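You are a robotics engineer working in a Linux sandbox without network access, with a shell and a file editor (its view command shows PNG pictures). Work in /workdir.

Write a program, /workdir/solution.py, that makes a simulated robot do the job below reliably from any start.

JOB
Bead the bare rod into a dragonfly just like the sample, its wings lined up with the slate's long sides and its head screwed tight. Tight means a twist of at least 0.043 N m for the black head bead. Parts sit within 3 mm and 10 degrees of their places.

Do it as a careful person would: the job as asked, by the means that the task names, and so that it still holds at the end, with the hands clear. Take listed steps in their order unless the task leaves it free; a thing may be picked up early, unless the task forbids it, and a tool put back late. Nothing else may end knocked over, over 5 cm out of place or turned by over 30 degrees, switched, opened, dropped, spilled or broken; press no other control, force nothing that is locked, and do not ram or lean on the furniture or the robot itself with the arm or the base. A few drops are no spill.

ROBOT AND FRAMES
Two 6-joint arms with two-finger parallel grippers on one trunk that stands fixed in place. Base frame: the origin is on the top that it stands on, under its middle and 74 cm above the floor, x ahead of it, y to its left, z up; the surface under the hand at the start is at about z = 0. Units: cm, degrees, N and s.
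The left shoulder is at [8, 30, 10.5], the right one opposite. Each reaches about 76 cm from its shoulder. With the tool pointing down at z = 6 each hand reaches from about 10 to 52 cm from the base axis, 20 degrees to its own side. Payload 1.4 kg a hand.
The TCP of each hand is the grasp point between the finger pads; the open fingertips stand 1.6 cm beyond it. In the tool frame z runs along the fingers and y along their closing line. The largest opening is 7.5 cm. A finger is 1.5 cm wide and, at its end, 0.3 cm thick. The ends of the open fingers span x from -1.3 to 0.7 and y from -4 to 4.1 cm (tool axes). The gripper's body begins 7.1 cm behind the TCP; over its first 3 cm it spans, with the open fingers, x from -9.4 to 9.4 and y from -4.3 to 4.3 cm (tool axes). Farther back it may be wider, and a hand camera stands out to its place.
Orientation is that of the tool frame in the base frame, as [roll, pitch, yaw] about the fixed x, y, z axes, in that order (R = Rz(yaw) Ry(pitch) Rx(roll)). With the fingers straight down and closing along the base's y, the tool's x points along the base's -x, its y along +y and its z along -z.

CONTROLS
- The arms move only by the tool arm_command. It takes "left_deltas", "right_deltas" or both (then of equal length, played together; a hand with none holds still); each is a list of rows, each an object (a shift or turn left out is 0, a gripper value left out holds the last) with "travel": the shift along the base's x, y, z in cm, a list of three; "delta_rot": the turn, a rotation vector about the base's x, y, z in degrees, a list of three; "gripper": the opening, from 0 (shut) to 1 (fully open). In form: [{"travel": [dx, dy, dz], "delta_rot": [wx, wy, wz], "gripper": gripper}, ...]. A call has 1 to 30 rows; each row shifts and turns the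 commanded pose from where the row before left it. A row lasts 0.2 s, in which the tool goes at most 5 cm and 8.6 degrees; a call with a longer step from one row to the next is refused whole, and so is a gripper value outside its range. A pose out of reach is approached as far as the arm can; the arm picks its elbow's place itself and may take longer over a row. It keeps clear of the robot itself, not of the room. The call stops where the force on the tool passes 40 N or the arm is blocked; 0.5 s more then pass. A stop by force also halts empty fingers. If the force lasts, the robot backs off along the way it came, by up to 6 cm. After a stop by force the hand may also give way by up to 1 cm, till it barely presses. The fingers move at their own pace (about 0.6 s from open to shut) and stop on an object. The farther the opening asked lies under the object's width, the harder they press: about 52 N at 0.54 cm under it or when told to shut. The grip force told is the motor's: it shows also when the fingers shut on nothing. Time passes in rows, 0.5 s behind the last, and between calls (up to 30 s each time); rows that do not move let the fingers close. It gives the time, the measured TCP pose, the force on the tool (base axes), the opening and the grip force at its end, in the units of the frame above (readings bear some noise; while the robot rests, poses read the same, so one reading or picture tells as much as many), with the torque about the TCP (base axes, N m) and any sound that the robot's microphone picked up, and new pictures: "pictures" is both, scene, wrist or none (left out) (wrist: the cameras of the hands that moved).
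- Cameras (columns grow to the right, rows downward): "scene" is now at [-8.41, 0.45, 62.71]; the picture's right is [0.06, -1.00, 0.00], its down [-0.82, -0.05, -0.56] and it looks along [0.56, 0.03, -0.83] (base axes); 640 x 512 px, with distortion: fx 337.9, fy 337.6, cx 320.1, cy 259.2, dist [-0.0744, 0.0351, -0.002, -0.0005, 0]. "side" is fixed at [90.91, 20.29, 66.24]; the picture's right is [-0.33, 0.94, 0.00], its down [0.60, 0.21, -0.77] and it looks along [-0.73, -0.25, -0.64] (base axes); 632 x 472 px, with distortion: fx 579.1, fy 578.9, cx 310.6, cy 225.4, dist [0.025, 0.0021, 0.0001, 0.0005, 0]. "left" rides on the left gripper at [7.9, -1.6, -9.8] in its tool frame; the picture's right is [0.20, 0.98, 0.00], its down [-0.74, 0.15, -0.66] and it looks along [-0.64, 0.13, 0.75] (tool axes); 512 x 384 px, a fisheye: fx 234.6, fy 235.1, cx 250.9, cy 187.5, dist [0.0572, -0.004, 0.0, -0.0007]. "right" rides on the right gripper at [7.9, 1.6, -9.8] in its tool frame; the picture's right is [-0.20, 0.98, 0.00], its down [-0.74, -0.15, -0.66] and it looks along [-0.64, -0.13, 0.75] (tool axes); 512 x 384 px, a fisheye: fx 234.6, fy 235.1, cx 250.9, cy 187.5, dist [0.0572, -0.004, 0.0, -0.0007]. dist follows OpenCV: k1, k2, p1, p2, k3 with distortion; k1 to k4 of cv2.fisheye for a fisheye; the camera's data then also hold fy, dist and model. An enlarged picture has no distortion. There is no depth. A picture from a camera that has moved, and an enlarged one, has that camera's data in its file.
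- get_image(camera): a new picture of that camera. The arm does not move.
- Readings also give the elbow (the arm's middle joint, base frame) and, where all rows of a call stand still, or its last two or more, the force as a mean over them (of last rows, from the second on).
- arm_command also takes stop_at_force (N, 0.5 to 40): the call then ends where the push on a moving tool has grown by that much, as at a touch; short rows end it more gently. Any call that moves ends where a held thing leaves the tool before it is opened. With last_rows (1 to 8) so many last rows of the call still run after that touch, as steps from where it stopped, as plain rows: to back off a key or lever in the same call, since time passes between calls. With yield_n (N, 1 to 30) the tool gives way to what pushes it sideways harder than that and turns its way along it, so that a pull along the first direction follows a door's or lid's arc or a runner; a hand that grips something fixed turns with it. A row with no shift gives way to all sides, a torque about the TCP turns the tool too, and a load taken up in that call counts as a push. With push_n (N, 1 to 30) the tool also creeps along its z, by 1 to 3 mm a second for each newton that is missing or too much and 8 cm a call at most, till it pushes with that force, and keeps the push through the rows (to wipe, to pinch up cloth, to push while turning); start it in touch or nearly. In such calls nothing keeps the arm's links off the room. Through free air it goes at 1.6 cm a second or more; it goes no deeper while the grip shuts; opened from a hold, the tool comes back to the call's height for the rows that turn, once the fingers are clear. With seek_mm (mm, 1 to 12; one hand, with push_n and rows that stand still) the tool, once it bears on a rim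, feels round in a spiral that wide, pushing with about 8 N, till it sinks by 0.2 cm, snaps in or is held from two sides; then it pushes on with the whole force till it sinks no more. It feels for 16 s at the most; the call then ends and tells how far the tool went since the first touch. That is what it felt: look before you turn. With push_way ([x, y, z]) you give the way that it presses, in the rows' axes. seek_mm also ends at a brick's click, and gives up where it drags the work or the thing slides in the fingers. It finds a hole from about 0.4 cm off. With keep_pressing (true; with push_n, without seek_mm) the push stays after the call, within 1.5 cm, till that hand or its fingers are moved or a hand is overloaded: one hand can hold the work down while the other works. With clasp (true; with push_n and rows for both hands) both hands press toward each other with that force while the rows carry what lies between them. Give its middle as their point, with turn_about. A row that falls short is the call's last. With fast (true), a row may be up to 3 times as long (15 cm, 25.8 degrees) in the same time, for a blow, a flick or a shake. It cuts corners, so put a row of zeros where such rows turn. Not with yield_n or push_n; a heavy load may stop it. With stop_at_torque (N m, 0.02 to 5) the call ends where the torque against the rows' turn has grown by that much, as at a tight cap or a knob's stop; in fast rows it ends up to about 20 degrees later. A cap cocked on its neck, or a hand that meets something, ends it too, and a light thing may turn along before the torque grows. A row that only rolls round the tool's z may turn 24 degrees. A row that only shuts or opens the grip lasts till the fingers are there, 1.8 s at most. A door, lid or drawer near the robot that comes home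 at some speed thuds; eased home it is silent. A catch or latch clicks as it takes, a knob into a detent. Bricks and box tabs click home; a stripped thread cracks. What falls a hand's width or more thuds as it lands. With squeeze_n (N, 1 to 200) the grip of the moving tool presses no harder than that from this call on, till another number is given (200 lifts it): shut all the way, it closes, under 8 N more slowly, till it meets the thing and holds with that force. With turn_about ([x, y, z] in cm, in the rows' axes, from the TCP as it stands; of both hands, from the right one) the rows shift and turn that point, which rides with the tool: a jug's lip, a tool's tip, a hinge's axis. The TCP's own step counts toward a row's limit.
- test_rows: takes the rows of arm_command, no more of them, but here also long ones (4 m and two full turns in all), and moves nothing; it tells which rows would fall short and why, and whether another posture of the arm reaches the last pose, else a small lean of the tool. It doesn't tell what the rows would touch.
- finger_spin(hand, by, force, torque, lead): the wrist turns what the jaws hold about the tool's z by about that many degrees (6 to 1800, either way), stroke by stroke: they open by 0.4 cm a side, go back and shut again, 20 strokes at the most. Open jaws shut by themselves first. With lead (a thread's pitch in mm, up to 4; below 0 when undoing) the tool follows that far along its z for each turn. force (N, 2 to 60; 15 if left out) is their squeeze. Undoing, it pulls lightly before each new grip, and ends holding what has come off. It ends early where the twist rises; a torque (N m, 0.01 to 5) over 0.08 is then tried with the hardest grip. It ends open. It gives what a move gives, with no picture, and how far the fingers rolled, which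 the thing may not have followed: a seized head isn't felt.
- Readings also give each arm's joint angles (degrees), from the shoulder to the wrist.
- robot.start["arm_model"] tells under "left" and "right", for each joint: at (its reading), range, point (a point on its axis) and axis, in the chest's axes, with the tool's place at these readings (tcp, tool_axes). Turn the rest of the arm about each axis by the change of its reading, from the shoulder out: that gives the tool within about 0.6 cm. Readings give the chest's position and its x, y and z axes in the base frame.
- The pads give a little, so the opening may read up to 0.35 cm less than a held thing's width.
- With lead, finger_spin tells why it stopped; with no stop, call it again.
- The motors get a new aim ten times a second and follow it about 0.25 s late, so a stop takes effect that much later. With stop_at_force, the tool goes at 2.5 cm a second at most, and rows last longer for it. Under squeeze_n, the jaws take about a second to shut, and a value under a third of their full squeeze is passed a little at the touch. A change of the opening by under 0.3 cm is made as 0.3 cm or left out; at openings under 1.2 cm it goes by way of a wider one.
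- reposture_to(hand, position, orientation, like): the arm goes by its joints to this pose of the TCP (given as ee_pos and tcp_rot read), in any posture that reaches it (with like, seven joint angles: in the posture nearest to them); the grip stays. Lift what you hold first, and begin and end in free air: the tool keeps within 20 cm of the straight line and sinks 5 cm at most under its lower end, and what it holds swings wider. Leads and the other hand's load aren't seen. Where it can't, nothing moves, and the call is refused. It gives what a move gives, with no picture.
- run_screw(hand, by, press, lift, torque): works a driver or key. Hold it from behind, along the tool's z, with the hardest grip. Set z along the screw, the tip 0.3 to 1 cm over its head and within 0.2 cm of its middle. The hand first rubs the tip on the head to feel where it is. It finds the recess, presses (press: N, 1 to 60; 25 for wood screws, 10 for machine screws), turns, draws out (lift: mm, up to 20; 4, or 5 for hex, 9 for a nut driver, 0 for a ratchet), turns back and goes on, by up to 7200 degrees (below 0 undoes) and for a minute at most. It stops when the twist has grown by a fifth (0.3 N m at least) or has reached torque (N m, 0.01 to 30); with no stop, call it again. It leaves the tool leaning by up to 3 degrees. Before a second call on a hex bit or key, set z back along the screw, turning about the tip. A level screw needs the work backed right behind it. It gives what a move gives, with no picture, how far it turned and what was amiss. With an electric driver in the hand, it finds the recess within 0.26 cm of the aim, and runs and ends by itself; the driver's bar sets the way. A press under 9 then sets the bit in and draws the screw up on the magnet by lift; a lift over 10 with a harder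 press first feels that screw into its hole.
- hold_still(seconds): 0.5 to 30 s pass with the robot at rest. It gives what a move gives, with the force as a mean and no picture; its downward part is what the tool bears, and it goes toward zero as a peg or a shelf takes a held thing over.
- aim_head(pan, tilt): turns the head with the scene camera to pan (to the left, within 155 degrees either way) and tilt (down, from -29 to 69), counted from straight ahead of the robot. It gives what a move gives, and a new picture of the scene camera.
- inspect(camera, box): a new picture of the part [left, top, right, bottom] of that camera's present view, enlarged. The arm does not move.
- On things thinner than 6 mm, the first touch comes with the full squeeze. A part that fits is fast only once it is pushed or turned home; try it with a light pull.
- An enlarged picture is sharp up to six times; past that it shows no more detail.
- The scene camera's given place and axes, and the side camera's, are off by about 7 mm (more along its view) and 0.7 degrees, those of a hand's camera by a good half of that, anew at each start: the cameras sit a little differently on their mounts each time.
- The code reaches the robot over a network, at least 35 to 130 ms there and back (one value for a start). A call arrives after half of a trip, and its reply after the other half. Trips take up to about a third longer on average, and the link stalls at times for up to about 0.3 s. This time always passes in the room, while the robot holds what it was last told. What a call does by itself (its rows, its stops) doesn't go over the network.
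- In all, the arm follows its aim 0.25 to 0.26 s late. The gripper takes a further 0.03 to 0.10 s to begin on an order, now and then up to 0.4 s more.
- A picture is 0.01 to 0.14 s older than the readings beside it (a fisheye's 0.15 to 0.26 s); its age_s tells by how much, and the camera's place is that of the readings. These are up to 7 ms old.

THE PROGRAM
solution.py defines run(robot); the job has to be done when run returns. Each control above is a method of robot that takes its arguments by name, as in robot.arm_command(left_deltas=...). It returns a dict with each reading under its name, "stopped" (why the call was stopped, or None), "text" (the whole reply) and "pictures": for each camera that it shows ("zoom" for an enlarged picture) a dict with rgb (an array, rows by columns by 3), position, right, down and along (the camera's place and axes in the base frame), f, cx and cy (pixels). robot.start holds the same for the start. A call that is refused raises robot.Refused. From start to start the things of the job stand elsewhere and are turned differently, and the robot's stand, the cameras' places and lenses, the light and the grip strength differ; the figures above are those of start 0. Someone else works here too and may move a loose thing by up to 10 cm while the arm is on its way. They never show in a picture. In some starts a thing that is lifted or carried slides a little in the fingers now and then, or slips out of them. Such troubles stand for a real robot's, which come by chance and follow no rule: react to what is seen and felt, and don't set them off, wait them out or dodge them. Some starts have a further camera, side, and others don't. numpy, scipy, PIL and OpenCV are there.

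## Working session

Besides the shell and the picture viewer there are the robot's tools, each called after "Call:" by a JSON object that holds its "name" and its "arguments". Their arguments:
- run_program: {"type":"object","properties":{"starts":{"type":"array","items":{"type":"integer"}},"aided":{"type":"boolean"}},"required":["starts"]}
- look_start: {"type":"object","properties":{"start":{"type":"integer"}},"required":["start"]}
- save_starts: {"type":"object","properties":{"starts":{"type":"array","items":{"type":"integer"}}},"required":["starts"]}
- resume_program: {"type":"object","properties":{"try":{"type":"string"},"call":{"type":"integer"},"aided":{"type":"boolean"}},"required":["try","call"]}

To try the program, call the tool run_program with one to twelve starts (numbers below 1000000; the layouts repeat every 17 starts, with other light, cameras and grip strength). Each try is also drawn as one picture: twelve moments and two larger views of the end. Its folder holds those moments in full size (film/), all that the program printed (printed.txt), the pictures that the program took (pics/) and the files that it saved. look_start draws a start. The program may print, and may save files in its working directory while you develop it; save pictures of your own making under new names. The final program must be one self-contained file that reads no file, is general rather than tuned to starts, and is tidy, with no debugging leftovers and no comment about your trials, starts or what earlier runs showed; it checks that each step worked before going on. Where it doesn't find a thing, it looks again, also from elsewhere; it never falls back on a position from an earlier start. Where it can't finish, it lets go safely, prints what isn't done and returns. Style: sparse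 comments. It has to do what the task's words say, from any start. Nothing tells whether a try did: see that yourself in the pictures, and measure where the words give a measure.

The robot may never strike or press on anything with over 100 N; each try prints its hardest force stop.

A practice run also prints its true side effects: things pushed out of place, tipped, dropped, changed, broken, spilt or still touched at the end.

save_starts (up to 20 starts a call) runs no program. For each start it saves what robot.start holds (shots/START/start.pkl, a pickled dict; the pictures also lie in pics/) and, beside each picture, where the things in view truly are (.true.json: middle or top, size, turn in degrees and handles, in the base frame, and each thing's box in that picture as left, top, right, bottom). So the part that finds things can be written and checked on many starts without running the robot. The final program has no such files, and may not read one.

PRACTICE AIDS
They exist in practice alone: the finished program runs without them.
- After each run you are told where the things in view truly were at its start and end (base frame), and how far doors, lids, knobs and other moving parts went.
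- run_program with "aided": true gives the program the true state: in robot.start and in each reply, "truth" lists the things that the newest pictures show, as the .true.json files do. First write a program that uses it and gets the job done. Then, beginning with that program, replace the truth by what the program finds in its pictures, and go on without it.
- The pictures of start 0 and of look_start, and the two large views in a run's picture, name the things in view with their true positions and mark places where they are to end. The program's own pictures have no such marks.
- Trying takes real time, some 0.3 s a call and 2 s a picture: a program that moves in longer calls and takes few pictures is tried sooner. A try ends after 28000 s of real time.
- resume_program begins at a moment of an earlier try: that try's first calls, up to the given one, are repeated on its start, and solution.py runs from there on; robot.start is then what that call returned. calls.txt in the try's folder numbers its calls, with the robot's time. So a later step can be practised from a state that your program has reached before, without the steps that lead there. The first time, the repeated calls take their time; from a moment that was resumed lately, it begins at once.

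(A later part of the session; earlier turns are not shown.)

```bash
cd /workdir && cat src/e_room.py src/f_bench.py src/j_run.py exp/trace.py exp/nohead.py
```

```text
# ---------------------------------------------------------------- keeping clear of things

FINGER_BALLS = np.array([(x, 0, z, r) for z, r in ((1.45, 0.16), (0.95, 0.24), (0.3, 0.35), (-0.7, 0.52), (-2.1, 0.78), (-4, 1.1))
                         for x in np.linspace(0.7 - r, 1.18 * z - 2.4 + 1.5 * r, 3)])
HAND_BALLS = np.array([(x, y, -7.5, 2.2) for x in (-1.3, -4.4, -7.5) for y in (-2.2, 0, 2.2)]
                      + [(-4.4, 0, z, 3.2) for z in (-11.5, -14.5, -17.5, -20.5)]
                      + [(-8, 0, -16.6, 2.6), (1, 0, -12.5, 1), (3.5, 0, -12, 1), (6, 0, -11.5, 1)])
LINK_RADIUS = 4.0
TABLE = Part(Shape('table', block([300, 300, 20]), None), Pose(-10 * Z, np.eye(3)))
FIXTURES = [Part(Shape('trunk', lathe([(6, 0), (6, 75)]), None), Pose(0 * Z, np.eye(3))),
            *(Part(Shape('wall', block([300, 20, 200]), None), Pose(side * 58 * Y, np.eye(3))) for side in (1, -1))]


def finger_balls(opening):
    return np.vstack([FINGER_BALLS + np.outer(side * (opening / 2 + FINGER_BALLS[:, 3]), [0, 1, 0, 0]) for side in (1, -1)])


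def body(arm, q, opening, load=None):
    """Middles and radii of balls that cover the arm in each posture; those of the fingers come first."""
    balls = [finger_balls(opening), HAND_BALLS, [(8.9, -1.8 * arm.side, -11, 1.7)]]
    if load:
        spots = [0 * Z] + [blade.points.mean(0) * k for blade in load.shape.blades for k in (0.5, 1, 1.55)]
        balls.append(np.c_[load.pose.out(spots), np.full(len(spots), 1.1)])
    balls = np.vstack(balls)
    p, R, joints, _ = arm.chain.forward(q)
    links = np.concatenate([np.linspace(joints[:, i], joints[:, i + 1], 7, axis=1)[:, 1:] for i in (1, 2)], 1)
    middles = np.concatenate([p[:, None] + balls[:, :3] @ R.transpose(0, 2, 1), links], 1)
    return middles, np.r_[balls[:, 3], np.full(links.shape[1], LINK_RADIUS)]


def distance_to(parts, points, cap=9.0):
    """From each point to the nearest of the parts."""
    flat = np.reshape(points, (-1, 3))
    nearest = np.full(len(flat), cap)
    for part in parts:
        for solid in (part.shape, *part.shape.blades):
            low, high = solid.points.min(0), solid.points.max(0)
            rounding = solid.radius if solid is part.shape and len(solid.points) > 8 else 0
            corners = part.pose.out(block(high - low) + (high + low) / 2)
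            near = np.flatnonzero(flat[:, 2] < corners[:, 2].max() + cap)
            near = near[np.abs(flat[near, 1] - corners[:, 1].mean()) < np.ptp(corners[:, 1]) / 2 + cap]
            x, y, z = (np.abs(part.pose.into(flat[near]) - (high + low) / 2) - (high - low) / 2).T
            aside = outside(x + rounding, y + rounding) - rounding
            nearest[near] = np.minimum(nearest[near], outside(aside, z))
    return nearest.reshape(np.shape(points)[:-1])


def outside(a, b):
    return np.hypot(np.maximum(a, 0), np.maximum(b, 0)) + np.minimum(np.maximum(a, b), 0)


def clearance(arm, q, opening, parts, load=None, other=None):
    """The room around the arm in each posture; other is a second arm with its posture."""
    middles, radii = body(arm, q, opening, load)
    room = (distance_to(parts, middles) - radii).min(1)
    if other:
        theirs, their_radii = body(*other, other[0].width)
        gaps = cdist(middles.reshape(-1, 3), theirs[0]) - their_radii
        room = np.minimum(room, (gaps.min(1).reshape(len(room), -1) - radii).min(1))
    return room


def find_path(arm, goal, room_at, margin, rng):
    """Postures that lead to the goal with the margin kept, except close to both ends."""
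    ends = np.array([arm.q, goal])
    end_room, vias = np.minimum(room_at(ends), margin) - 0.15, []
    for q in ends:
        pose = arm.chain.pose(q)
        back = unit((arm.chain.base - pose.p) * [1, 1, 0])
        vias += [pose.shifted(Z * up + back * out) for up in (0.5, 5, 10, 16, 23) for out in (0, 5, 12)]
    for share, reach, z, tilt in rng.uniform([-0.3, 22, 10, 30], [1.3, 58, 34, 70], (60, 4)):
        way = np.interp(share, [-0.3, 1.3], np.sort([bearing(arm.chain.pose(q).p - arm.chain.base) for q in ends]) + [-20, 20])
        vias.append(Pose(arm.chain.base * [1, 1, 0] + reach * heading(way) + Z * z, attitude(way, tilt)))
    vias = arm.chain.solve(vias)[0]
    nodes = np.vstack([ends, vias[room_at(vias) > min(margin, end_room.min() + 0.5)]])
    places = arm.chain.forward(nodes)[0]
    lengths = cdist(places, places) + 0.2 * cdist(nodes, nodes) + 3
    checked = set()
    for _ in range(250):
        _, came_from = dijkstra(lengths, indices=1, return_predecessors=True)
        if came_from[0] < 0:
            break
        path = [0]
        while path[-1] != 1:
            path.append(came_from[path[-1]])
        for a, b in sorted(set(zip(path, path[1:])) - checked):
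            q = np.linspace(nodes[a], nodes[b], int(lengths[a, b] / 1.5))
            needed = np.minimum(margin, (end_room + 0.12 * cdist(arm.chain.forward(q)[0], places[:2])).min(1))
            if np.any(room_at(q) < needed):
                lengths[a, b] = lengths[b, a] = 0
                break
            checked.add((a, b))
        else:
            return nodes[path[1:]]
    return None
# ---------------------------------------------------------------- both arms at the table


def full_name(shape):
    return 'black head bead' if shape is HEAD else f'{shape.name} {"wings" if shape.blades else "bead"}'


class Bench:
    """Knows where things are, and moves the arms among them."""

    def __init__(self, robot):
        self.robot, self.rng = robot, np.random.default_rng(0)
        self.arms = [Arm(robot, 'left'), Arm(robot, 'right')]
        self.lens = self.board = self.stand = self.sample = None
        self.order, self.done, self.parts, self.pegs = [], 0, [], []
        self.drift = np.zeros(3)

    def other(self, arm):
        return self.arms[arm is self.arms[0]]

    def tip(self, arm):
        return self.stand.p + Z * ROD_LENGTH + arm.rod_offset

    def floors(self):
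        return [TABLE, Part(BOARD, self.board)]

    def stands(self, count=None):
        """Both slates with their rods, and what is on them once count parts are threaded."""
        things = stacked(self.sample, self.order or [SHAPES['white']] * 14)
        things += stacked(self.stand, self.order[:self.done if count is None else count])
        for slate in (self.stand, self.sample):
            things += [Part(SLATE, slate), Part(rod_shape(ROD_LENGTH), slate.shifted(Z * ROD_LENGTH))]
        return things

    def things(self, but=None, count=None):
        return FIXTURES + self.stands(count) + self.pegs + [part for part in self.parts if part is not but]

    def travel(self, arm, goal, opening=None, make_way=True):
        other, things = self.other(arm), self.floors() + self.things()

        def room_at(q):
            return clearance(arm, q, max(arm.width, opening or 0), things, arm.load, (other, other.q))

        blocked = make_way and clearance(arm, goal, arm.width, [], arm.load, (other, other.q))[0] < 2.5
        for margin in () if blocked else (3, 2) if make_way else (3, 2, 1):
            path = find_path(arm, goal, room_at, margin, self.rng)
            if path is not None:
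                arm.follow(path, 2.5 if arm.load else 3.5, opening=opening)
                return
        if not make_way:
            raise Setback(f'the {arm.name} arm has no free way')
        self.park(other)
        self.travel(arm, goal, opening, make_way=False)

    def park(self, arm):
        goal = arm.chain.solve([Pose(arm.chain.base + [16, 3 * arm.side, 18], attitude(10 * arm.side, 50))])[0][0]
        if self.stand is None:
            arm.follow([goal])
        elif np.abs(goal - arm.q).max() > 4:
            self.travel(arm, goal, make_way=False)

    def survey(self):
        """Finds everything anew with the head camera."""
        for arm in sorted(self.arms, key=lambda a: -a.tool.p[2]):
            self.park(arm)
        for pan, tilt in ((0, 56), (14, 52), (-14, 60)):
            lens = View(self.robot.aim_head(pan=pan, tilt=tilt)['pictures']['scene'])
            lens.pose = lens.pose.shifted(self.drift)
            view = mosaic(self.robot, lens, 31)
            board = find_board(view)
            slates = find_slates(view, board) if board else []
            if len(slates) == 2:
                break
        else:
            raise Setback('the board with its two slates was not found')
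        lens.pose = view.pose
        self.lens, self.board, (self.stand, self.sample) = lens, board, slates
        self.order = self.order or read_stack(view, self.sample) or self.read_sample_by_hand()
        self.parts = find_parts(view, board, self.stands(), SHAPES.values())
        self.pegs = find_pegs(view, board, self.parts)

    def move_to_see(self, point, skip=0):
        """Brings a hand's camera to a free place that faces the point, and gives that arm."""
        options = []
        for arm in self.arms:
            ways = [(arm.bearing_of(point) + swing, tilt, distance)
                    for swing in (0, -25, 25) for tilt in (15, 25, 5) for distance in (22, 28)]
            poses = [Pose(point, attitude(way, tilt)) @ Pose(distance * unit([0.2, 0, -1]), np.eye(3)) for way, tilt, distance in ways]
            q, ok = arm.solve([pose.shifted(-pose.R @ arm.mount.p) for pose in poses])
            ok &= clearance(arm, q, FULL_OPENING, self.floors() + self.things()) > 2.5
            options += [(k + abs(arm.distance_of(point) - 45), arm, q[k]) for k in np.flatnonzero(ok)]
        if len(options) <= skip:
            return None
        _, arm, goal = sorted(options, key=lambda option: option[0])[skip]
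        self.travel(arm, goal, FULL_OPENING)
        return arm

    def read_sample_by_hand(self):
        middle = self.sample.p + Z * ROD_LENGTH / 3
        for skip in (0, 6, 12):
            arm = self.move_to_see(middle, skip)
            if arm:
                view = arm.look(middle, 1.6)
                slate, _ = locate(view, SLATE, self.sample, 2.5, 1, 3)
                view.pose = self.sample @ slate.inverse() @ view.pose
                order = read_stack(view, self.sample)
                if order:
                    return order
        raise Setback('the sample could not be read')

    def search_by_hand(self, shape):
        """Looks where the head camera doesn't see: behind the stands first, then all over the table."""
        spots = [slate.p * [1, 1, 0] + k * unit((slate.p - self.lens.pose.p) * [1, 1, 0])
                 for k in (13, 7) for slate in (self.sample, self.stand)]
        spots += [np.array([x, y, 0.]) for x in (30, 48, 66, 14) for y in (-36, -18, 0, 18, 36)]
        for spot in spots:
            arm = self.move_to_see(spot)
            if arm:
                found = find_parts(arm.look(spot, 2), self.board, self.stands(), rivals(shape))
                found = [part for part in found if part.shape is shape and part.score > 0.55
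                         and distance_to(self.things(), part.pose.p) > 0.3]
                if found:
                    self.parts += found[:1]
                    return
        raise Setback(f'no {full_name(shape)} was found')
# ---------------------------------------------------------------- the job


def fetch(bench, shape, whim):
    """Picks such a part up, and gives the arm that holds it."""
    if not any(part.shape is shape for part in bench.parts):
        bench.search_by_hand(shape)
    for _ in range(4):
        parts = sorted((part for part in bench.parts if part.shape is shape), key=lambda part: -part.score)
        grasps = [choose_grasp(bench, part, whim) for part in parts[:bench.order[bench.done:].count(shape)]]
        if not any(grasps):
            raise Setback(f'the {full_name(shape)} is out of reach')
        grasp = max(filter(None, grasps), key=lambda g: g.cost)
        if pick(bench, grasp):
            return grasp.arm
    raise Setback(f'it is not clear how the {full_name(shape)} lies')


def add_part(bench, whim):
    shape = bench.order[bench.done]
    for _ in range(5):
        arm = fetch(bench, shape, whim)
        watcher = bench.other(arm)
        if handling_cost(arm, shape, arm.load.pose.R, bench.stand) < 6:
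            choice = choose_yaw(bench, arm)
            if choice:
                break
        set_down(bench, arm)
    else:
        raise Setback(f'the {full_name(shape)} could not be stood up')
    thread(bench, arm, *choice)
    if shape is HEAD:
        screw_on(bench, arm)
    else:
        let_go(arm)
        if not is_threaded(bench, watcher):
            raise Setback(f'the {full_name(shape)} did not go on the rod')
    bench.done += 1


def agree_on_rod(bench):
    """Shifts the head camera's findings to where both hands see the rod."""
    for arm in bench.arms:
        watch(bench, arm, arm.bearing_of(bench.stand.p) + 14 * arm.side)
        find_tip(bench, arm)
    shift = np.mean([arm.rod_offset for arm in bench.arms], 0) * [1, 1, 0]
    bench.drift += shift
    bench.board, bench.stand, bench.sample = (pose.shifted(shift) for pose in (bench.board, bench.stand, bench.sample))
    for thing in (bench.lens, *bench.parts, *bench.pegs):
        thing.pose = thing.pose.shifted(shift)
    for arm in bench.arms:
        arm.rod_offset -= shift


def free_hands(bench):
    for arm in bench.arms:
        if arm.load and arm.width > 0.6:
            set_down(bench, arm)
        arm.load = None


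def run(robot):
    bench = Bench(robot)
    for arm in bench.arms:
        arm.calibrate()
    failures = []
    while len(failures) < 8 and failures.count(bench.done) < 4:
        try:
            free_hands(bench)
            bench.survey()
            if not bench.drift.any():
                agree_on_rod(bench)
            while bench.done < len(bench.order):
                add_part(bench, 0.5 * failures.count(bench.done))
            break
        except Setback as setback:
            print(f'Setback: {setback}.')
            failures.append(bench.done)
    for arm in bench.arms:
        bench.park(arm)
import sys,os,pickle,time,functools
sys.path.insert(0,'/workdir')
import dbg
from PIL import Image
os.makedirs('dbg',exist_ok=True)
_n=[0];_T=[0,0];_log=open('log.txt','w',buffering=1);_truth={};_B=[None]
def log(*a): print(f'{_T[0]:.0f}#{_T[1]}',*a,file=_log)
def _fmt(x):
    if isinstance(x,Arm):return x.name[0].upper()
    if isinstance(x,Shape):return x.name
    if isinstance(x,Pose):return f'{x.p}z{x.R[:,2]}x{bearing(x.R[:,0]):.0f}'
    if isinstance(x,Part):return f'{x.shape.name}{_fmt(x.pose)}s{x.score:.2f}'
    if isinstance(x,Grasp):return f'G({x.cost:.1f} {x.arm.name[0]} {x.part.shape.name} az{bearing(x.pose.R[:,1])-90:.0f} t{np.degrees(np.arctan2(-x.pose.R[2,0],-x.pose.R[2,2])):.0f} sl{90-angle(x.pose.R[:,1],Z):.0f} w{x.opening:.1f})'
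    if isinstance(x,(Bench,View)):return ''
    if isinstance(x,float):return f'{x:.2f}'
    if isinstance(x,(tuple,list)):return ' '.join(map(_fmt,x))
    return str(x)
def _trace(name,after=None):
    f=globals().get(name)
    if not f:return
    def g(*a,**k):
        try:r=f(*a,**k)
        except Setback as e: log(name,_fmt(a),'!!',e);raise
        log(name,_fmt(a),'->',_fmt(r),after(*a) if after else '');return r
    globals()[name]=g
def _pic(name):
    f=globals()[name]
    def g(view,shape,guess,*a):
        pose,score=f(view,shape,guess,*a)
        if getattr(view,'call',None):
            _n[0]+=1;hidden=a[3] if len(a)>3 else None;gp=getattr(guess,'p',guess)
            im=dbg.draw(view,[view.pixels(outline(view,shape,pose,hidden)[0]),view.pixels(gp)],f'#{view.call} {sys._getframe(1).f_code.co_name} {shape.name} {score:.2f} d{norm(pose.p-view.pose.p):.1f}\n{pose.p-gp} {pose.R[:,2]}',flip=view.pose.R[2,1]>0,size=400)
            Image.fromarray(im).save(f'dbg/{view.call:04d}_{_n[0]:03d}_{shape.name}.jpg',quality=88)
            pickle.dump((name,view.call,(view.pose.p,view.pose.R),shape.name,shape.height,(gp,getattr(guess,'R',None)),a[:3],getattr(hidden,'args',None),(pose.p,pose.R),score,sys._getframe(1).f_code.co_name),open('fits.pkl','ab'))
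        return pose,score
    globals()[name]=g
_pic('locate');_pic('identify')
_enl=enlarge
def enlarge(*a):
    v=_enl(*a);v.call=_T[1]
    if a[1]!='scene':pickle.dump((cv2.imencode('.jpg',(v.rgb[...,::-1]*255+.5).astype(np.uint8),[1,95,cv2.IMWRITE_JPEG_SAMPLING_FACTOR,cv2.IMWRITE_JPEG_SAMPLING_FACTOR_444])[1],v.f,v.centre,v.pose.p,v.pose.R,_truth.get('t')),open(f'dbg/raw{v.call}.pkl','wb'))
    return v
_cov=Arm.cover
def _cover(self,m,c):
    h=_cov(self,m,c);h.args=(self.tool.p,self.tool.R,self.width,m,c);return h
Arm.cover=_cover
def _true(*names): return 'TRUE '+' | '.join(f"{t['name'].split()[0]} {t['centre']} y{t['yaw']} t{t['tilt']}" for t in _truth.get('t',[]) if any(n in t['name'] for n in names)) if _truth else ''
for _f in 'choose_grasp set_down touch_down slide_on'.split():_trace(_f)
_trace('examine',lambda a,p:_true(p.shape.name))
_trace('close_in',lambda a,s,t,w:f'corner {a.tool.out(CORNER)} lean {turn_of(a.lean)}')
_trace('look_at_load',lambda a:f'{_fmt(a.load)} w{a.width}')
_trace('find_tip',lambda b,a:a.rod_offset)
_trace('measure_gap',lambda b,a:f'ax{(a.tool@a.load.pose).R[:2,2]} '+_true(a.load.shape.name,'stand'))
_trace('is_threaded',lambda b,a:_true(b.order[b.done].name,'stand'))
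_pl=Arm.play;_P=[0]
def _play(self,P,*a,**k):
    _P[0]=np.array(P);return _pl(self,P,*a,**k)
Arm.play=_play
_sv=Bench.survey
def _survey(self):
    _B[0]=self;_sv(self);log('survey',_fmt(self.stand),[s.name[:2] for s in self.order],' '.join(f'{p.shape.name}{p.pose.p.round(1)}t{angle(p.pose.R[:,2],Z):.0f}s{p.score:.1f}' for p in self.parts))
Bench.survey=_survey
class _Robot:
    def __init__(s,r):s.r=r;s.start=r.start;s.Refused=r.Refused
    def __getattr__(s,n):
        def f(**k):
            r=getattr(s.r,n)(**k);_T[1]+=1;_T[0]=r.get('time_s',_T[0])
            if r.get('truth') and r.get('pictures'):_truth['t']=r['truth']
            if 'heard:' in r['text']:log('HEARD',r['text'].partition('heard:')[2].partition('\n')[0][:80])
            if 'out of reach' in r['text']:log('REACH',[l for l in r['text'].split('\n') if 'reach' in l],[r.get(h+'_joint angles') for h in('left','right')],_P[0].round().tolist())
            if r.get('stopped'):log('STOP',r['stopped'][:120])
            return r
        return f
_run=run
def run(robot):
    _run(_Robot(robot));log('end');print('time',_T,'done',_B[0].done)
def screw_on(bench,arm):
    for a in bench.arms:a.robot=None
    r,bench.robot=bench.robot,None
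    class P(pickle.Pickler):
        def persistent_id(s,o):
            if isinstance(o,type) and globals().get(o.__name__) is o and o.__name__ in('Bench','Arm','Pose','Part','Chain','View','Shape'):return o.__name__
            if isinstance(o,Shape) and SHAPES.get(o.name) is o:return 'SHAPES["%s"]'%o.name
    P(open('bench.pkl','wb')).dump((bench,arm));log('SAVED');bench.robot=r
    for a in bench.arms:a.robot=r
    let_go(arm)
```

```bash
cd /workdir && cat src/g_grasp.py src/h_thread.py
```

```text
# ---------------------------------------------------------------- picking parts up and setting them down

GRIP_POINT = np.array([0.25, 0, 1.28])
TILTS = (-32, -22, -10, 0, 12, 22, 28, 35, 40, 44, 47, 50)
WORKING_TILT = 35
SQUEEZE = 12


@dataclass
class Grasp:
    cost: float
    arm: Arm
    part: Part
    pose: Pose
    opening: float
    hover: np.ndarray


def hover_over(arm, pose):
    return pose.shifted(3.5 * Z - 1.5 * heading(arm.bearing_of(pose.p)))


def lowest_point(part):
    return min(part.pose.out(solid.points)[:, 2].min() for solid in (part.shape, *part.shape.blades))


def lowest_finger(pose, opening):
    balls = finger_balls(opening)
    return np.min(pose.out(balls[:, :3])[:, 2] - balls[:, 3])


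def way_up(shape, R):
    """A part's axes in the tool's frame; a plain bead may as well count as upside down."""
    if shape is HEAD or shape.blades or R[:, 2] @ attitude(0, 10)[2] > 0:
        return R
    return R * [1, -1, -1]


def handling_cost(arm, shape, R, slate):
    """How awkward a part is that has these axes in the tool's frame. Under 6 it can be threaded as it is."""
    x, y, z = up = way_up(shape, R)[:, 2]
    tilt, askew = np.degrees(np.arctan2(-x, -z)), np.degrees(np.arcsin(min(1, abs(y))))
    if askew < 10 and 24 < tilt < (47 if shape is HEAD else 58):
        swing = abs(wrap(bearing(slate.R[:, 0]) - arm.bearing_of(slate.p), 180)) if shape.blades else 0
        return ((tilt - WORKING_TILT) / 13) ** 2 + min(2.5, (swing / 35) ** 2)
    return 7 + min(angle(up, attitude(0, t)[2]) for t in (-30, -10, 10, 30, 48)) / 8


def plan_grasps(bench, arm, part, attitudes, count):
    shape, axis, plans = part.shape, part.pose.R[:, 2], []
    bottom = part.pose.out(shape.points)[:, 2].min()
    for R in attitudes:
        askew, slope = abs(angle(R[:, 1], axis) - 90), abs(angle(R[:, 1], Z) - 90)
        askew = min(askew, 90 - askew if shape.height > shape.radius else 90)
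        if askew > slope + 21 or (shape.blades and abs(R[:, 1] @ part.pose.R[:, 0]) > 0.2):
            continue
        cost = slope / 4 + askew / 5 + (wrap(bearing(-R[:, 0] + R[:, 2]) - arm.bearing_of(part.pose.p)) / 50) ** 2
        cost += handling_cost(arm, shape, R.T @ part.pose.R, bench.stand) + 6 * max(0, R[2, 0] + 0.4)
        cost += (arm.bearing_of(part.pose.p) / 60) ** 2
        for spare, extra in ((1.7, 0), (0.8, 1.5)) if slope < 5 else ((1.0, 0),):
            pose, opening = Pose(part.pose.p - R @ GRIP_POINT, R), 2 * shape.radius + spare
            rise = bottom + (0.28 if slope < 5 else 0.05) - lowest_finger(pose, opening)
            plans.append((cost + extra, pose.shifted(Z * max(0, rise)), opening))
    if not plans:
        return []
    costs, poses, openings = map(np.array, zip(*plans))
    q, ok = arm.solve([*poses, *(hover_over(arm, pose) for pose in poses)])
    q, floors, things, grasps = q.reshape(2, -1, 6), bench.floors(), bench.things(part, count), []
    for opening in set(openings[ok.reshape(2, -1).all(0)]):
        chosen = np.flatnonzero(ok.reshape(2, -1).all(0) & (openings == opening))
        middles, radii = body(arm, q[:, chosen].reshape(-1, 6), opening)
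        to_floor, to_things = ((distance_to(some, middles) - radii).reshape(2, len(chosen), -1).min(0) for some in (floors, things))
        lever = norm(middles[0] - poses[chosen[0]].out(CORNER), axis=1)
        spare = np.minimum(to_things / np.interp(lever, [1, 20], [0.25, 1.3]),
                           np.where((lever < 4) & (to_floor > -0.05), 9, to_floor / 0.7)).min(1)
        slack = np.minimum(q[0, chosen] - arm.chain.low, arm.chain.high - q[0, chosen]).min(1)
        total = costs[chosen] + 4 * np.maximum(0, 2 - spare) ** 2 + 0.1 * np.maximum(0, 8 - slack) ** 2
        grasps += [Grasp(cost, arm, part, poses[k], opening, q[1, k]) for cost, k, s in zip(total, chosen, spare) if s > -0.3]
    return grasps


def choose_grasp(bench, part, whim=0.0, count=None):
    """The easiest grasp; one with the jaws aslant only where no level one reaches."""
    line = bearing(part.pose.R[:, 0 if part.shape.blades else 2])
    grasps = []
    for arm in bench.arms:
        ways = [way for way in line + np.arange(0, 360, 10) if abs(wrap(way - arm.bearing_of(part.pose.p))) < 110]
        grasps += plan_grasps(bench, arm, part, [attitude(way, tilt) for way in ways for tilt in TILTS], count)
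    for arm in bench.arms:
        if 60 < arm.distance_of(part.pose.p) < 78 and all(grasp.cost > 9 for grasp in grasps):
            rolled = [attitude(arm.bearing_of(part.pose.p) + swing, tilt, side * roll) for swing in range(-30, 31, 10)
                      for tilt in range(47, 70, 3) for roll in range(10, 61, 10) for side in (1, -1)]
            grasps += plan_grasps(bench, arm, part, rolled, count)
    return min(grasps, key=lambda grasp: grasp.cost + whim * bench.rng.normal(), default=None)


def examine(arm, part):
    """The part's pose as the hovering hand sees it."""
    shape = part.shape
    view = arm.look(part.pose.p, 3)
    pose, score = locate(view, shape, part.pose, 2.5, 1.2, 5)
    if score > 0.15:
        close = arm.look(pose.p)
        if shape.blades:
            pose, score = locate(close, shape, Pose(pose.p, part.pose.R), 0.5, 1, 5)
            pose, _ = wing_direction(view, shape, pose, np.arange(-40, 41.))
        else:
            fits = {rival: identify(close, rival, Pose(pose.p, part.pose.R), 0.5, 0.7, 5) for rival in rivals(shape)}
            pose, score = fits[shape]
            score *= score > max(fit[1] for fit in fits.values()) - 0.1
    if score < 0.3:
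        raise Setback(f'the {full_name(shape)} is not where it was')
    return pose


def close_in(arm, shape, thing, wanted):
    """Brings the jaws round a thing, to the tool pose wanted about its middle. Gives its pose as last seen."""
    for height in (0.8, 0, 0):
        goal = wanted.shifted(thing.p + Z * height)
        if norm(goal.p - arm.tool.p) > 1.3:
            arm.glide(goal)
        arm.settle(goal, 0.2 if height else 0.15, 0.3 if height else 0.12, 3, 5)
        view = arm.look(thing.p)
        seen, score = locate(view, shape, thing, 0.8, 0.3, 3, arm.cover(arm.tool.into(thing.p), view.pose.p))
        if score > 0.25:
            thing = Pose(seen.p, thing.R)
        miss = wanted.shifted(thing.p).out(CORNER) - arm.tool.out(CORNER)
        if not height and norm(miss[:2]) < 0.3 and abs(miss[2]) < 0.17:
            break
    return thing


def pick(bench, grasp):
    """Takes the part. False where a close look shows it lying otherwise than thought."""
    arm, part, shape = grasp.arm, grasp.part, grasp.part.shape
    bench.travel(arm, grasp.hover, grasp.opening)
    thing = examine(arm, part)
    if not (shape is HEAD or shape.blades) and thing.R[:, 2] @ part.pose.R[:, 2] < 0:
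        thing = Pose(thing.p, thing.R * [1, -1, -1])
    if max(angle(thing.R.T, part.pose.R.T)[[0, 2] if shape.blades else [2]]) > 20:
        part.pose = at_rest(Pose(part.pose.p, thing.R))
        if not shape.blades:
            part.pose = part.pose.shifted(Z * (floor_under(bench.board, part.pose.p) - lowest_point(part)))
        return False
    if not shape.blades and max(angle(part.pose.R[:, 2], Z), angle(thing.R[:, 2], Z)) < 9:
        local = arm.tool.inverse() @ thing
        arm.learn_vertical(thing.R[:, 2], 2)
        thing = arm.tool @ local
    thing, wanted = at_rest(thing), grasp.pose.shifted(-part.pose.p)
    if shape.blades:
        wanted = wanted.turned(turn(Z * wrap(bearing(thing.R[:, 0]) - bearing(part.pose.R[:, 0]))), 0 * Z)
    thing = close_in(arm, shape, thing, wanted)
    held = arm.tool.inverse() @ thing
    arm.grip(0, SQUEEZE)
    bench.parts.remove(part)
    arm.load = Part(shape, Pose(held.p * [1, 0, 1], way_up(shape, held.R)))
    arm.glide(arm.tool.shifted(Z * 1.5), 0.7)
    arm.glide(hover_over(arm, arm.tool))
    look_at_load(arm)
    return True


def look_at_load(arm):
    """Checks that the part is still held, and whether it has slid or turned."""
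    shape = arm.load.shape
    if arm.width < 0.6:
        arm.load = None
        raise Setback(f'the {full_name(shape)} is not in the fingers')
    guess = arm.tool @ arm.load.pose
    view = arm.look(guess.p)
    seen, score = locate(view, shape, guess, 1, 0.2, 6, arm.cover(arm.load.pose.p, view.pose.p))
    if score > 0.25:
        R = seen.R if angle(seen.R[:, 2], guess.R[:, 2]) > 12 else guess.R
        arm.load.pose = arm.tool.inverse() @ Pose(seen.p, R)


def free_spots(bench, arm, shape):
    spots = np.dstack(np.meshgrid(np.arange(14, 60, 2.), np.arange(-30, 31, 2.), 0)).reshape(-1, 3)
    spots[:, 2] = floor_under(bench.board, spots)
    room = np.minimum(distance_to(bench.things(), spots + Z),
                      np.abs(outside(*(np.abs(bench.board.into(spots)) - BOARD_SIZE / 2).T[:2])))
    wanted = 7 if shape.blades else 4.5
    cost = 3 * np.maximum(0, wanted - room) + np.abs(arm.distance_of(spots) - 33) / 5 + np.abs(spots[:, 1]) / 15
    return spots[np.argsort(cost + bench.rng.random(len(cost)))[:8]]


def set_down(bench, arm):
    """Puts the load on a free spot near by, as upright as the hand can turn it."""
    load, plans = arm.load, []
    for rank, spot in enumerate(free_spots(bench, arm, load.shape)):
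        for swing in range(-90, 91, 30):
            for tilt in TILTS:
                R = attitude(arm.bearing_of(spot) + swing, tilt)
                pose = Pose(spot - R @ load.pose.p, R)
                low = min(lowest_point(Part(load.shape, pose @ load.pose)), lowest_finger(pose, arm.width))
                cost = angle(R @ load.pose.R[:, 2], Z) / 4 + (swing / 50) ** 2 + rank / 5
                plans.append((cost, pose.shifted(Z * (spot[2] - low))))
    costs, poses = zip(*plans)
    q, ok = arm.solve([*poses, *(pose.shifted(3 * Z) for pose in poses)])
    ok &= (clearance(arm, q, 4, bench.things(), load) > 1.5) & (clearance(arm, q, 4, bench.floors()) > -0.01)
    costs = np.where(ok.reshape(2, -1).all(0), costs, np.inf)
    best = costs.argmin()
    if not np.isfinite(costs[best]):
        raise Setback(f'there is no free spot for the {full_name(load.shape)}')
    bench.travel(arm, q[len(poses) + best])
    look_at_load(arm)
    arm.glide(poses[best].shifted(0.7 * Z), 0.8)
    touch_down(arm, 2.5)
    arm.sink(-0.1)
    pose = poses[best] @ load.pose
    if angle(pose.R[:, 2], Z) < 35:
        pose = pose.turned(turn_between(pose.R[:, 2], Z), pose.p)
    bench.parts.append(Part(load.shape, at_rest(pose)))
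    let_go(arm)


def touch_down(arm, depth):
    """Lowers the hand by the shoulder, in small steps, until something bears it."""
    top, boost = arm.tool.p[2], 0
    while top - arm.tool.p[2] < depth and boost < 0.5:
        before = arm.tool.p[2]
        arm.sink(0.4, boost)
        boost += 0.3 * (before - arm.tool.p[2] < 0.15)
    return boost > 0.5


def let_go(arm):
    arm.load = None
    arm.grip(arm.width + 1.6, SQUEEZE)
    arm.glide(arm.tool.shifted(3.5 * Z))
# ---------------------------------------------------------------- threading


def watch(bench, arm, way):
    """Brings the arm's camera level with the rod's tip, looking about that way."""
    tip = bench.stand.p + Z * ROD_LENGTH
    poses = [Pose(tip - distance * heading(azimuth) + 2.5 * Z, attitude(azimuth, tilt))
             for azimuth in way - arm.side * np.array([0, 10, 20, -10, 30, 45])
             for distance in (14, 12, 17) for tilt in (45, 52, 60, 70)]
    q, ok = arm.solve(poses)
    room = np.where(ok, clearance(arm, q, FULL_OPENING, bench.floors() + bench.things()), -9)
    if room.max() < 1.5:
        raise Setback(f'the {arm.name} hand has no place to watch the rod from')
    best = np.minimum(room, 3).argmax()
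    if norm(arm.tool.p - poses[best].p) > 2 or arm.width < 7:
        bench.travel(arm, q[best], FULL_OPENING)


def free_rod(bench):
    return rod_shape(min(3.5, ROD_LENGTH - sum(shape.height for shape in bench.order[:bench.done])))


def find_tip(bench, arm):
    """Where little of the rod is bare, the top bead leads to it."""
    rod, tip, reach = free_rod(bench), bench.tip(arm), 3
    view = arm.look(tip - Z, 3)
    beads = [part for part in stacked(bench.stand.shifted(arm.rod_offset), bench.order[:bench.done]) if not part.shape.blades]
    if rod.height < 3:
        bead = max(beads[-2:], key=lambda part: part.shape.radius)
        seen, score = locate(view, bead.shape, bead.pose, reach, 0.7, 3)
        tip, reach = tip + seen.p - bead.pose.p, 0.3
    else:
        seen, score = locate(view, rod, Pose(tip, np.eye(3)), reach, 0.3, 4)
        tip = seen.p
    if score < 0.25:
        raise Setback('the rod is not where it was')
    arm.rod_offset += tip - bench.tip(arm)


def mouth_of(load):
    return load.pose.out([0, 0, -load.shape.height / 2])


def over_rod(bench, arm, yaw, gap):
    """The tool's pose that holds the load upright, turned to yaw, that far over the tip."""
    return Pose(bench.tip(arm) + Z * (gap + arm.load.shape.height / 2), turn(Z * yaw)) @ arm.load.pose.inverse()


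def choose_yaw(bench, arm):
    """How to turn the load over the rod, and the posture for it; None where the arm can't."""
    shape, yaws = arm.load.shape, np.arange(0, 360, 2.)
    poses = [over_rod(bench, arm, yaw, 2.5) for yaw in yaws]
    q, ok = arm.solve(poses)
    swings = wrap(np.array([bearing(pose.R[:, 2]) for pose in poses]) - arm.bearing_of(bench.stand.p))
    costs = np.abs(swings - 12 * (1 if shape is HEAD else arm.side)) / 10
    if shape.blades:
        costs += np.abs(wrap(yaws - bearing(bench.stand.R[:, 0]), 180))
    room = clearance(arm, q, 4, bench.things())
    slack = np.minimum(q - arm.chain.low, arm.chain.high - q).min(1)
    best = (costs + 20 * np.maximum(0, 2 - room) + 3 * np.maximum(0, 2 - slack) + 1000 * ~ok).argmin()
    return (yaws[best], q[best]) if ok[best] and room[best] > 0.8 else None


def see_load(arm, seer, view, shift=0):
    """The mouth of the arm's load in the seer's view, or None."""
    load = arm.load
    guess = (arm.tool @ load.pose).shifted(seer.rod_offset - arm.rod_offset + shift)
    seen, score = locate(view, load.shape, guess, 0.5 if seer is arm else 1.3, 0.15, 3, arm.cover(load.pose.p, view.pose.p))
    return mouth_of(Part(load.shape, seen)) if score > 0.2 else None


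def measure_gap(bench, arm):
    """From the rod's tip to the mouth of the load, as both hands' cameras see it."""
    rod, rows, offsets = free_rod(bench), [], []
    for seer in (arm, bench.other(arm)):
        view = seer.look(bench.tip(seer) + 0.5 * Z, 5 if seer is arm else 6)
        tip, score = locate(view, rod, Pose(bench.tip(seer), np.eye(3)), min(1, rod.height / 1.5), 0.3, 4)
        shift = (tip.p - bench.tip(seer)) * (seer is not arm)
        mouth = see_load(arm, seer, view, shift) if score > 0.2 else None
        if mouth is None:
            return None
        sight = unit(tip.p - view.pose.p)
        rows.append(np.eye(3) - np.outer(sight, sight))
        offsets.append(rows[-1] @ (mouth - tip.p))
        seer.rod_offset += shift
    gap = np.linalg.lstsq(np.vstack(rows), np.concatenate(offsets), rcond=None)[0]
    arm.rod_offset += arm.tool.out(mouth_of(arm.load)) - gap - bench.tip(arm)
    return gap


def slide_on(bench, arm, gap):
    """Lowers the load over the tip, and tells whether the other hand sees it well down."""
    watcher = bench.other(arm)
    depth, enough = (0.3, -0.05) if arm.load.shape is HEAD else (0.8, 0.45)
    for boost in (0, 0.2):
        arm.sink(gap + depth, boost)
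        mouth = see_load(arm, watcher, watcher.look(bench.tip(watcher)))
        gap = (arm.tool.out(mouth_of(arm.load)) - bench.tip(arm) if mouth is None else mouth - bench.tip(watcher))[2]
        if gap < -enough:
            return True
    arm.sink(gap - 1)
    return False


def thread(bench, arm, yaw, posture):
    """Sets the load on the rod's tip."""
    watcher, way = bench.other(arm), bearing(arm.chain.pose(posture).R[:, 2]) + 58 * arm.side
    if clearance(arm, posture, arm.width, [], arm.load, (watcher, watcher.q))[0] < 3:
        watch(bench, watcher, way)
    bench.travel(arm, posture)
    watch(bench, watcher, way)
    if np.abs(arm.q - posture).max() > 5:
        bench.travel(arm, posture, make_way=False)
    gap = None
    for attempt in range(14):
        if gap is None:
            look_at_load(arm)
            for seer in (watcher, arm):
                find_tip(bench, seer)
            arm.glide(over_rod(bench, arm, yaw, 1.1))
        gap = measure_gap(bench, arm)
        if gap is None:
            continue
        mouth = mouth_of(arm.load)
        slant = arm.jacobian(arm.tool.out(mouth))[:3, 1]
        slant /= slant[2]
        if norm(gap - slant * (gap[2] + 0.15)) > 0.1 + 0.007 * attempt or gap[2] > 0.7:
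            arm.settle(over_rod(bench, arm, yaw, -0.15).shifted(0.55 * slant), 0.06, 0.17, 2.5, 6, mouth)
        elif slide_on(bench, arm, gap[2]):
            return
        else:
            gap = None
    raise Setback(f'the {full_name(arm.load.shape)} could not be lined up with the rod')


def is_threaded(bench, arm):
    """Whether the arm's camera shows the next part in its place on the rod."""
    part = stacked(bench.stand.shifted(arm.rod_offset), bench.order)[bench.done]
    seen, score = locate(arm.look(part.pose.p, 5), part.shape, part.pose, 1.2, 0.5, 3)
    return score > 0.25 and abs(seen.p[2] - part.pose.p[2]) < 0.8
```

```bash
cd /workdir && cat runs/017_start0/log.txt | cut -c1-250 | head -20; head -20 runs/017_start0/calls.txt | cut -c1-300; cat show.py; ls runs/017_start12; wc runs/017_start12/log.txt
```

```text
10#19 survey [36.62  6.84  2.8 ]z[0. 0. 1.]x0 ['pu', 'bl', 'gr', 'bl', 'gr', 'or', 'go', 'pi', 'te', 'wh', 'go', 'he'] orange[27.7 10.8  1.6]t0s1.2 yellow[53.1  5.4  1.7]t0s1.2 pink[20.  11.9  2.8]t0s1.2 red[21.4 -0.2  1.7]t0s1.2 green[29.5 -3.7  1.6
20#20 STOP stopped in row 8 (left hand): the arm was blocked; the commanded pose is now the measured one
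23#34 survey [36.56  6.72  2.8 ]z[0. 0. 1.]x0 ['pu', 'bl', 'gr', 'bl', 'gr', 'or', 'go', 'pi', 'te', 'wh', 'go', 'he'] orange[27.6 10.6  1.6]t0s1.2 pink[20.  11.7  2.8]t0s1.2 yellow[53.   5.3  1.7]t0s1.2 red[21.4 -0.3  1.7]t0s1.2 blue[29.6 16.4  1.6]
32#35 STOP stopped in row 8 (left hand): the arm was blocked; the commanded pose is now the measured one
36#49 survey [36.59  6.78  2.8 ]z[0. 0. 1.]x0 ['pu', 'bl', 'gr', 'bl', 'gr', 'or', 'go', 'pi', 'te', 'wh', 'go', 'he'] orange[27.7 10.7  1.6]t0s1.2 pink[20.  11.8  2.8]t0s1.2 yellow[53.   5.4  1.7]t0s1.2 red[21.4 -0.3  1.7]t0s1.2 green[29.4 -3.8  1.6
46#50 STOP stopped in row 8 (left hand): the arm was blocked; the commanded pose is now the measured one
50#64 survey [36.61  6.85  2.8 ]z[0. 0. 1.]x0 ['pu', 'bl', 'gr', 'bl', 'gr', 'or', 'go', 'pi', 'te', 'wh', 'go', 'he'] orange[27.7 10.8  1.6]t0s1.2 pink[20.  11.9  2.8]t0s1.2 yellow[53.1  5.4  1.7]t0s1.2 red[21.4 -0.2  1.7]t0s1.2 green[29.5 -3.7  1.6
60#65 STOP stopped in row 9 (left hand): the arm was blocked; the commanded pose is now the measured one
61#66 STOP stopped in row 3 (left hand): the arm was blocked; the commanded pose is now the measured one
1 0.2 s inspect
2 0.5 s inspect
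3 0.6 s inspect
4 0.8 s inspect
5 4.7 s arm_command
6 8.5 s arm_command
7 9.6 s aim_head
8 9.7 s inspect
9 9.8 s inspect
10 9.9 s inspect
11 10.0 s inspect
12 10.1 s inspect
13 10.2 s inspect
14 10.3 s inspect
15 10.4 s inspect
16 10.5 s inspect
17 10.6 s inspect
18 10.7 s inspect
19 10.8 s inspect
20 19.7 s arm_command
import sys,glob,dbg,numpy as np
from PIL import Image
ims=[]
for arg in sys.argv[1:]:
    run,calls=arg.split(':');n,s=run.split('_');d=f'/workdir/runs/{int(n):03d}_start{s}'
    for c in calls.split(','):
        a,_,b=c.partition('-')
        for k in range(int(a),int(b or a)+1): ims+=[np.array(Image.open(f)) for f in sorted(glob.glob(f'{d}/dbg/{k:04d}_*'))]
ims=ims[:20];dbg.tile(ims,4 if len(ims)<13 else 5,360 if len(ims)<13 else 310)
bench.pkl
calls.txt
dbg
film
film.png
fits.pkl
log.txt
pics
printed.txt
solution.py
  397  8129 49107 runs/017_start12/log.txt
```

```bash
cd /workdir && head -70 runs/017_start12/log.txt | cut -c1-220
```

```text
10#19 survey [40.35  4.48  2.8 ]z[0. 0. 1.]x-1 ['pu', 'bl', 'gr', 'bl', 'gr', 'or', 'go', 'pi', 'te', 'wh', 'go', 'he'] pink[23.7  9.8  2.8]t0s1.3 blue[37.2 16.8  1.6]t0s1.2 orange[31.8  7.1  1.6]t0s1.2 purple[47.7 11.6 
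22#21 find_tip  L -> None [-0.37 -1.06  0.05]
29#24 find_tip  R -> None [-0.84  2.15  1.79]
29#24 choose_grasp  purple[47.1  12.16  1.71]z[-0. -0.  1.]x-0s1.22 0.00 -> G(1.5 l purple az-3 t44 sl0 w3.0) 
34#26 examine L purple[47.1  12.16  1.71]z[-0. -0.  1.]x-0s1.22 !! the purple bead is not where it was
43#41 survey [39.75  5.13  2.8 ]z[0. 0. 1.]x-1 ['pu', 'bl', 'gr', 'bl', 'gr', 'or', 'go', 'pi', 'te', 'wh', 'go', 'he'] pink[23.1 10.4  2.8]t0s1.3 blue[36.6 17.4  1.6]t0s1.3 orange[31.2  7.8  1.6]t0s1.2 yellow[56.4  3.4 
43#41 choose_grasp  purple[47.66  6.85  1.63]z[0. 0. 1.]x-0s1.14 0.50 -> G(2.3 l purple az-24 t28 sl0 w3.0) 
57#44 examine L purple[47.66  6.85  1.63]z[0. 0. 1.]x-0s1.14 -> [47.29  5.81  2.8 ]z[0.05 0.04 1.  ]x0 TRUE purple [47.4, 7.0, 1.8] y-109.0 t0
64#50 close_in L purple [47.43  5.92  2.79]z[-0. -0.  1.]x0 [-0.35  0.15  1.25]z[ 0.43 -0.19 -0.88]x156 -> [47.43  5.92  2.79]z[-0. -0.  1.]x0 corner [47.09  6.07  2.29] lean [-2.36 -1.46  1.26]
71#54 look_at_load L -> None purple[0.41 0.01 1.56]z[-0.45  0.   -0.89]x154s1.00 w1.22
88#59 look_at_load L -> None purple[0.38 0.02 1.61]z[-0.45  0.   -0.89]x154s1.00 w1.22
88#60 find_tip  R -> None [-0.29  1.72  1.77]
88#61 find_tip  L -> None [ 0.58 -1.4   0.31]
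91#64 measure_gap  L -> [ 0.68 -0.49  0.53] ax[ 0. -0.] TRUE slate [39.9, 5.3, 9.5] y0.0 t0 | purple [40.5, 4.8, 19.4] y-109.0 t1
100#72 measure_gap  L -> [0.03 0.16 0.83] ax[ 0.02 -0.03] TRUE slate [39.9, 5.3, 9.5] y0.0 t0 | purple [39.9, 5.4, 19.7] y-110.0 t2
108#80 measure_gap  L -> [-0.12  0.14  0.47] ax[ 0.04 -0.03] TRUE slate [39.9, 5.3, 9.5] y0.0 t0 | purple [39.8, 5.4, 19.4] y-107.0 t3
117#88 measure_gap  L -> [-0.17 -0.02  0.53] ax[ 0.05 -0.03] TRUE slate [39.9, 5.3, 9.5] y0.0 t0 | purple [39.7, 5.2, 19.4] y-109.0 t3
127#96 measure_gap  L -> [ 0.97 -0.59  0.88] ax[ 0.02 -0.02] TRUE slate [39.9, 5.3, 9.5] y0.0 t0 | purple [40.8, 4.7, 19.8] y-108.0 t2
136#104 measure_gap  L -> [-0.31  0.01  0.76] ax[ 0.04 -0.03] TRUE slate [39.9, 5.3, 9.5] y0.0 t0 | purple [39.6, 5.3, 19.7] y-109.0 t3
145#112 measure_gap  L -> [-0.32  0.17  0.8 ] ax[ 0.04 -0.03] TRUE slate [39.9, 5.3, 9.5] y0.0 t0 | purple [39.6, 5.4, 19.7] y-108.0 t3
154#120 measure_gap  L -> [-0.14  0.19  0.47] ax[ 0.04 -0.04] TRUE slate [39.9, 5.3, 9.5] y0.0 t0 | purple [39.8, 5.4, 19.4] y-109.0 t3
162#128 measure_gap  L -> [-0.18  0.16  0.38] ax[ 0.05 -0.04] TRUE slate [39.9, 5.3, 9.5] y0.0 t0 | purple [39.6, 5.4, 19.2] y-109.0 t4
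171#136 measure_gap  L -> [ 0.53 -0.37  1.21] ax[ 0.02 -0.02] TRUE slate [39.9, 5.3, 9.5] y0.0 t0 | purple [40.4, 4.9, 20.1] y-109.0 t2
180#144 measure_gap  L -> [ 0.41 -0.34  0.47] ax[ 0.04 -0.03] TRUE slate [39.9, 5.3, 9.5] y0.0 t0 | purple [40.3, 4.9, 19.4] y-108.0 t3
189#152 measure_gap  L -> [-0.22  0.16  0.47] ax[ 0.05 -0.05] TRUE slate [39.9, 5.3, 9.5] y0.0 t0 | purple [39.7, 5.4, 19.3] y-109.0 t4
198#160 measure_gap  L -> [-0.1   0.07  0.43] ax[ 0.05 -0.04] TRUE slate [39.9, 5.3, 9.5] y0.0 t0 | purple [39.7, 5.3, 19.3] y-109.0 t4
200#162 slide_on  L 0.43 -> True 
201#163 HEARD  thud
203#165 is_threaded  R -> True TRUE slate [39.9, 5.2, 9.5] y0.0 t0 | purple [39.9, 5.2, 3.6] y142.0 t0
203#165 choose_grasp  blue[36.64 17.43  1.65]z[-0. -0.  1.]x0s1.25 0.00 -> G(0.1 l blue az-24 t35 sl0 w3.2) 
203#165 choose_grasp  blue[25.21 -7.99  1.6 ]z[0. 0. 1.]x-0s1.16 0.00 -> G(0.7 r blue az46 t35 sl0 w3.2) 
208#168 examine R blue[25.21 -7.99  1.6 ]z[0. 0. 1.]x-0s1.16 -> [24.72 -6.39  3.12]z[ 0.   -0.05  1.  ]x1 TRUE blue [36.4, 17.5, 1.7] y-91.0 t0 | blue [25.2, -8.0, 1.7] y63.0 t0
220#178 close_in R blue [24.72 -6.55  2.99]z[-0.  0.  1.]x1 [-0.37 -0.38  1.24]z[ 0.4   0.41 -0.82]x-134 -> [24.92 -6.15  2.62]z[-0.  0.  1.]x1 corner [24.82 -6.52  2.21] lean [ 1.41  1.67 -1.03]
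227#182 look_at_load R -> None blue[ 0.24 -0.06  1.46]z[-0.56  0.   -0.83]x-129s1.00 w1.34
230#184 look_at_load R -> None blue[ 0.21 -0.09  1.48]z[-0.56  0.   -0.83]x-129s1.00 w1.34
235#187 touch_down R 2.50 -> True 
240#190 set_down  R -> None 
240#190 choose_grasp  blue[36.64 17.43  1.65]z[-0. -0.  1.]x0s1.25 0.00 -> G(0.1 l blue az-24 t35 sl0 w3.2) 
240#190 choose_grasp  blue[ 34.04 -14.01   0.71]z[-0. -0.  1.]x-16s1.00 0.00 -> G(0.3 r blue az33 t35 sl0 w3.2) 
242#193 examine R blue[ 34.04 -14.01   0.71]z[-0. -0.  1.]x-16s1.00 -> [ 33.62 -14.26   1.91]z[ 0.01 -0.02  1.  ]x-16 TRUE blue [36.4, 17.5, 1.7] y-91.0 t0 | blue [33.8, -15.0, 0.7] y49.0 t0
254#203 close_in R blue [ 33.63 -14.29   1.91]z[-0.  0.  1.]x-16 [-0.44 -0.29  1.24]z[ 0.48  0.32 -0.82]x-147 -> [ 33.93 -13.96   1.53]z[-0.  0.  1.]x-16 corner [ 33.74 -14.1    1.17] lean [ 1.81  1.82 -1.32]
260#207 look_at_load R -> None blue[ 0.25 -0.07  1.4 ]z[-0.56  0.01 -0.83]x-126s1.00 w1.34
263#209 look_at_load R -> None blue[ 0.25 -0.08  1.4 ]z[-0.56  0.01 -0.83]x-126s1.00 w1.34
268#212 touch_down R 2.50 -> True 
272#215 set_down  R -> None 
272#215 choose_grasp  blue[36.64 17.43  1.65]z[-0. -0.  1.]x0s1.25 0.00 -> G(0.1 l blue az-24 t35 sl0 w3.2) 
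272#215 choose_grasp  blue[ 34.01 -14.02   0.71]z[-0. -0.  1.]x-19s1.00 0.00 -> G(0.2 r blue az28 t35 sl0 w3.2) 
276#218 examine R blue[ 34.01 -14.02   0.71]z[-0. -0.  1.]x-19s1.00 -> [ 33.51 -14.12   1.9 ]z[-0.01 -0.04  1.  ]x-19 TRUE blue [36.4, 17.5, 1.7] y-91.0 t0 | blue [33.7, -15.0, 0.7] y54.0 t0
284#225 close_in R blue [ 33.5  -14.17   1.89]z[0. 0. 1.]x-19 [-0.47 -0.25  1.24]z[ 0.51  0.27 -0.82]x-152 -> [ 33.64 -13.94   1.61]z[0. 0. 1.]x-19 corner [ 33.26 -14.05   1.3 ] lean [ 2.25  2.23 -1.62]
290#229 look_at_load R -> None blue[ 0.18 -0.05  1.55]z[-0.55  0.   -0.83]x-128s1.00 w1.34
293#231 look_at_load R -> None blue[ 0.17 -0.06  1.57]z[-0.55  0.   -0.83]x-128s1.00 w1.34
298#234 touch_down R 2.50 -> True 
303#237 set_down  R -> None 
303#237 choose_grasp  blue[36.64 17.43  1.65]z[-0. -0.  1.]x0s1.25 0.00 -> G(0.1 l blue az-24 t35 sl0 w3.2) 
303#237 choose_grasp  blue[ 36.02 -16.     0.71]z[-0. -0.  1.]x-22s1.00 0.00 -> G(0.2 r blue az29 t35 sl0 w3.2) 
306#240 examine R blue[ 36.02 -16.     0.71]z[-0. -0.  1.]x-22s1.00 -> [ 36.38 -15.76   1.91]z[0.   0.01 1.  ]x-22 TRUE blue [36.4, 17.5, 1.7] y-91.0 t0 | blue [36.5, -16.4, 0.7] y48.0 t0
320#252 close_in R blue [ 36.39 -15.76   1.91]z[-0. -0.  1.]x-22 [-0.46 -0.26  1.24]z[ 0.5   0.28 -0.82]x-151 -> [ 36.7  -15.39   1.51]z[-0. -0.  1.]x-22 corner [ 36.13 -15.84   1.15] lean [ 2.22  2.13 -1.6 ]
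326#256 look_at_load R -> None blue[ 0.05 -0.1   1.83]z[-0.56 -0.   -0.83]x-124s1.00 w1.34
329#258 look_at_load R -> None blue[ 0.06 -0.1   1.83]z[-0.56 -0.   -0.83]x-124s1.00 w1.34
334#261 touch_down R 2.50 -> True 
339#264 set_down  R -> None 
339#264 choose_grasp  blue[36.64 17.43  1.65]z[-0. -0.  1.]x0s1.25 0.00 -> G(0.1 l blue az-24 t35 sl0 w3.2) 
339#264 choose_grasp  blue[ 36.   -16.     0.71]z[-0. -0.  1.]x-26s1.00 0.00 -> G(0.2 r blue az28 t35 sl0 w3.2) 
342#267 examine R blue[ 36.   -16.     0.71]z[-0. -0.  1.]x-26s1.00 -> [ 36.12 -15.81   1.89]z[-0.  0.  1.]x-26 TRUE blue [36.4, 17.5, 1.7] y-91.0 t0 | blue [36.3, -16.3, 0.7] y47.0 t0
355#279 close_in R blue [ 36.11 -15.81   1.89]z[ 0. -0.  1.]x-26 [-0.47 -0.25  1.24]z[ 0.51  0.27 -0.82]x-152 -> [ 36.32 -15.32   1.56]z[ 0. -0.  1.]x-26 corner [ 35.9  -15.6    1.19] lean [ 2.18  2.17 -1.58]
362#283 look_at_load R -> None blue[ 0.19 -0.11  1.72]z[-0.56  0.01 -0.83]x-121s1.00 w1.36
365#285 look_at_load R -> None blue[ 0.2  -0.09  1.72]z[-0.56  0.01 -0.83]x-121s1.00 w1.36
370#288 touch_down R 2.50 -> True 
374#291 set_down  R -> None 
384#306 survey [39.75  5.09  2.8 ]z[0. 0. 1.]x-1 ['pu', 'bl', 'gr', 'bl', 'gr', 'or', 'go', 'pi', 'te', 'wh', 'go', 'he'] pink[23.1 10.4  2.8]t0s1.3 blue[36.6 17.4  1.7]t0s1.3 blue[ 36.3 -15.2   0.6]t0s1.2 green[53.6 -8.
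```

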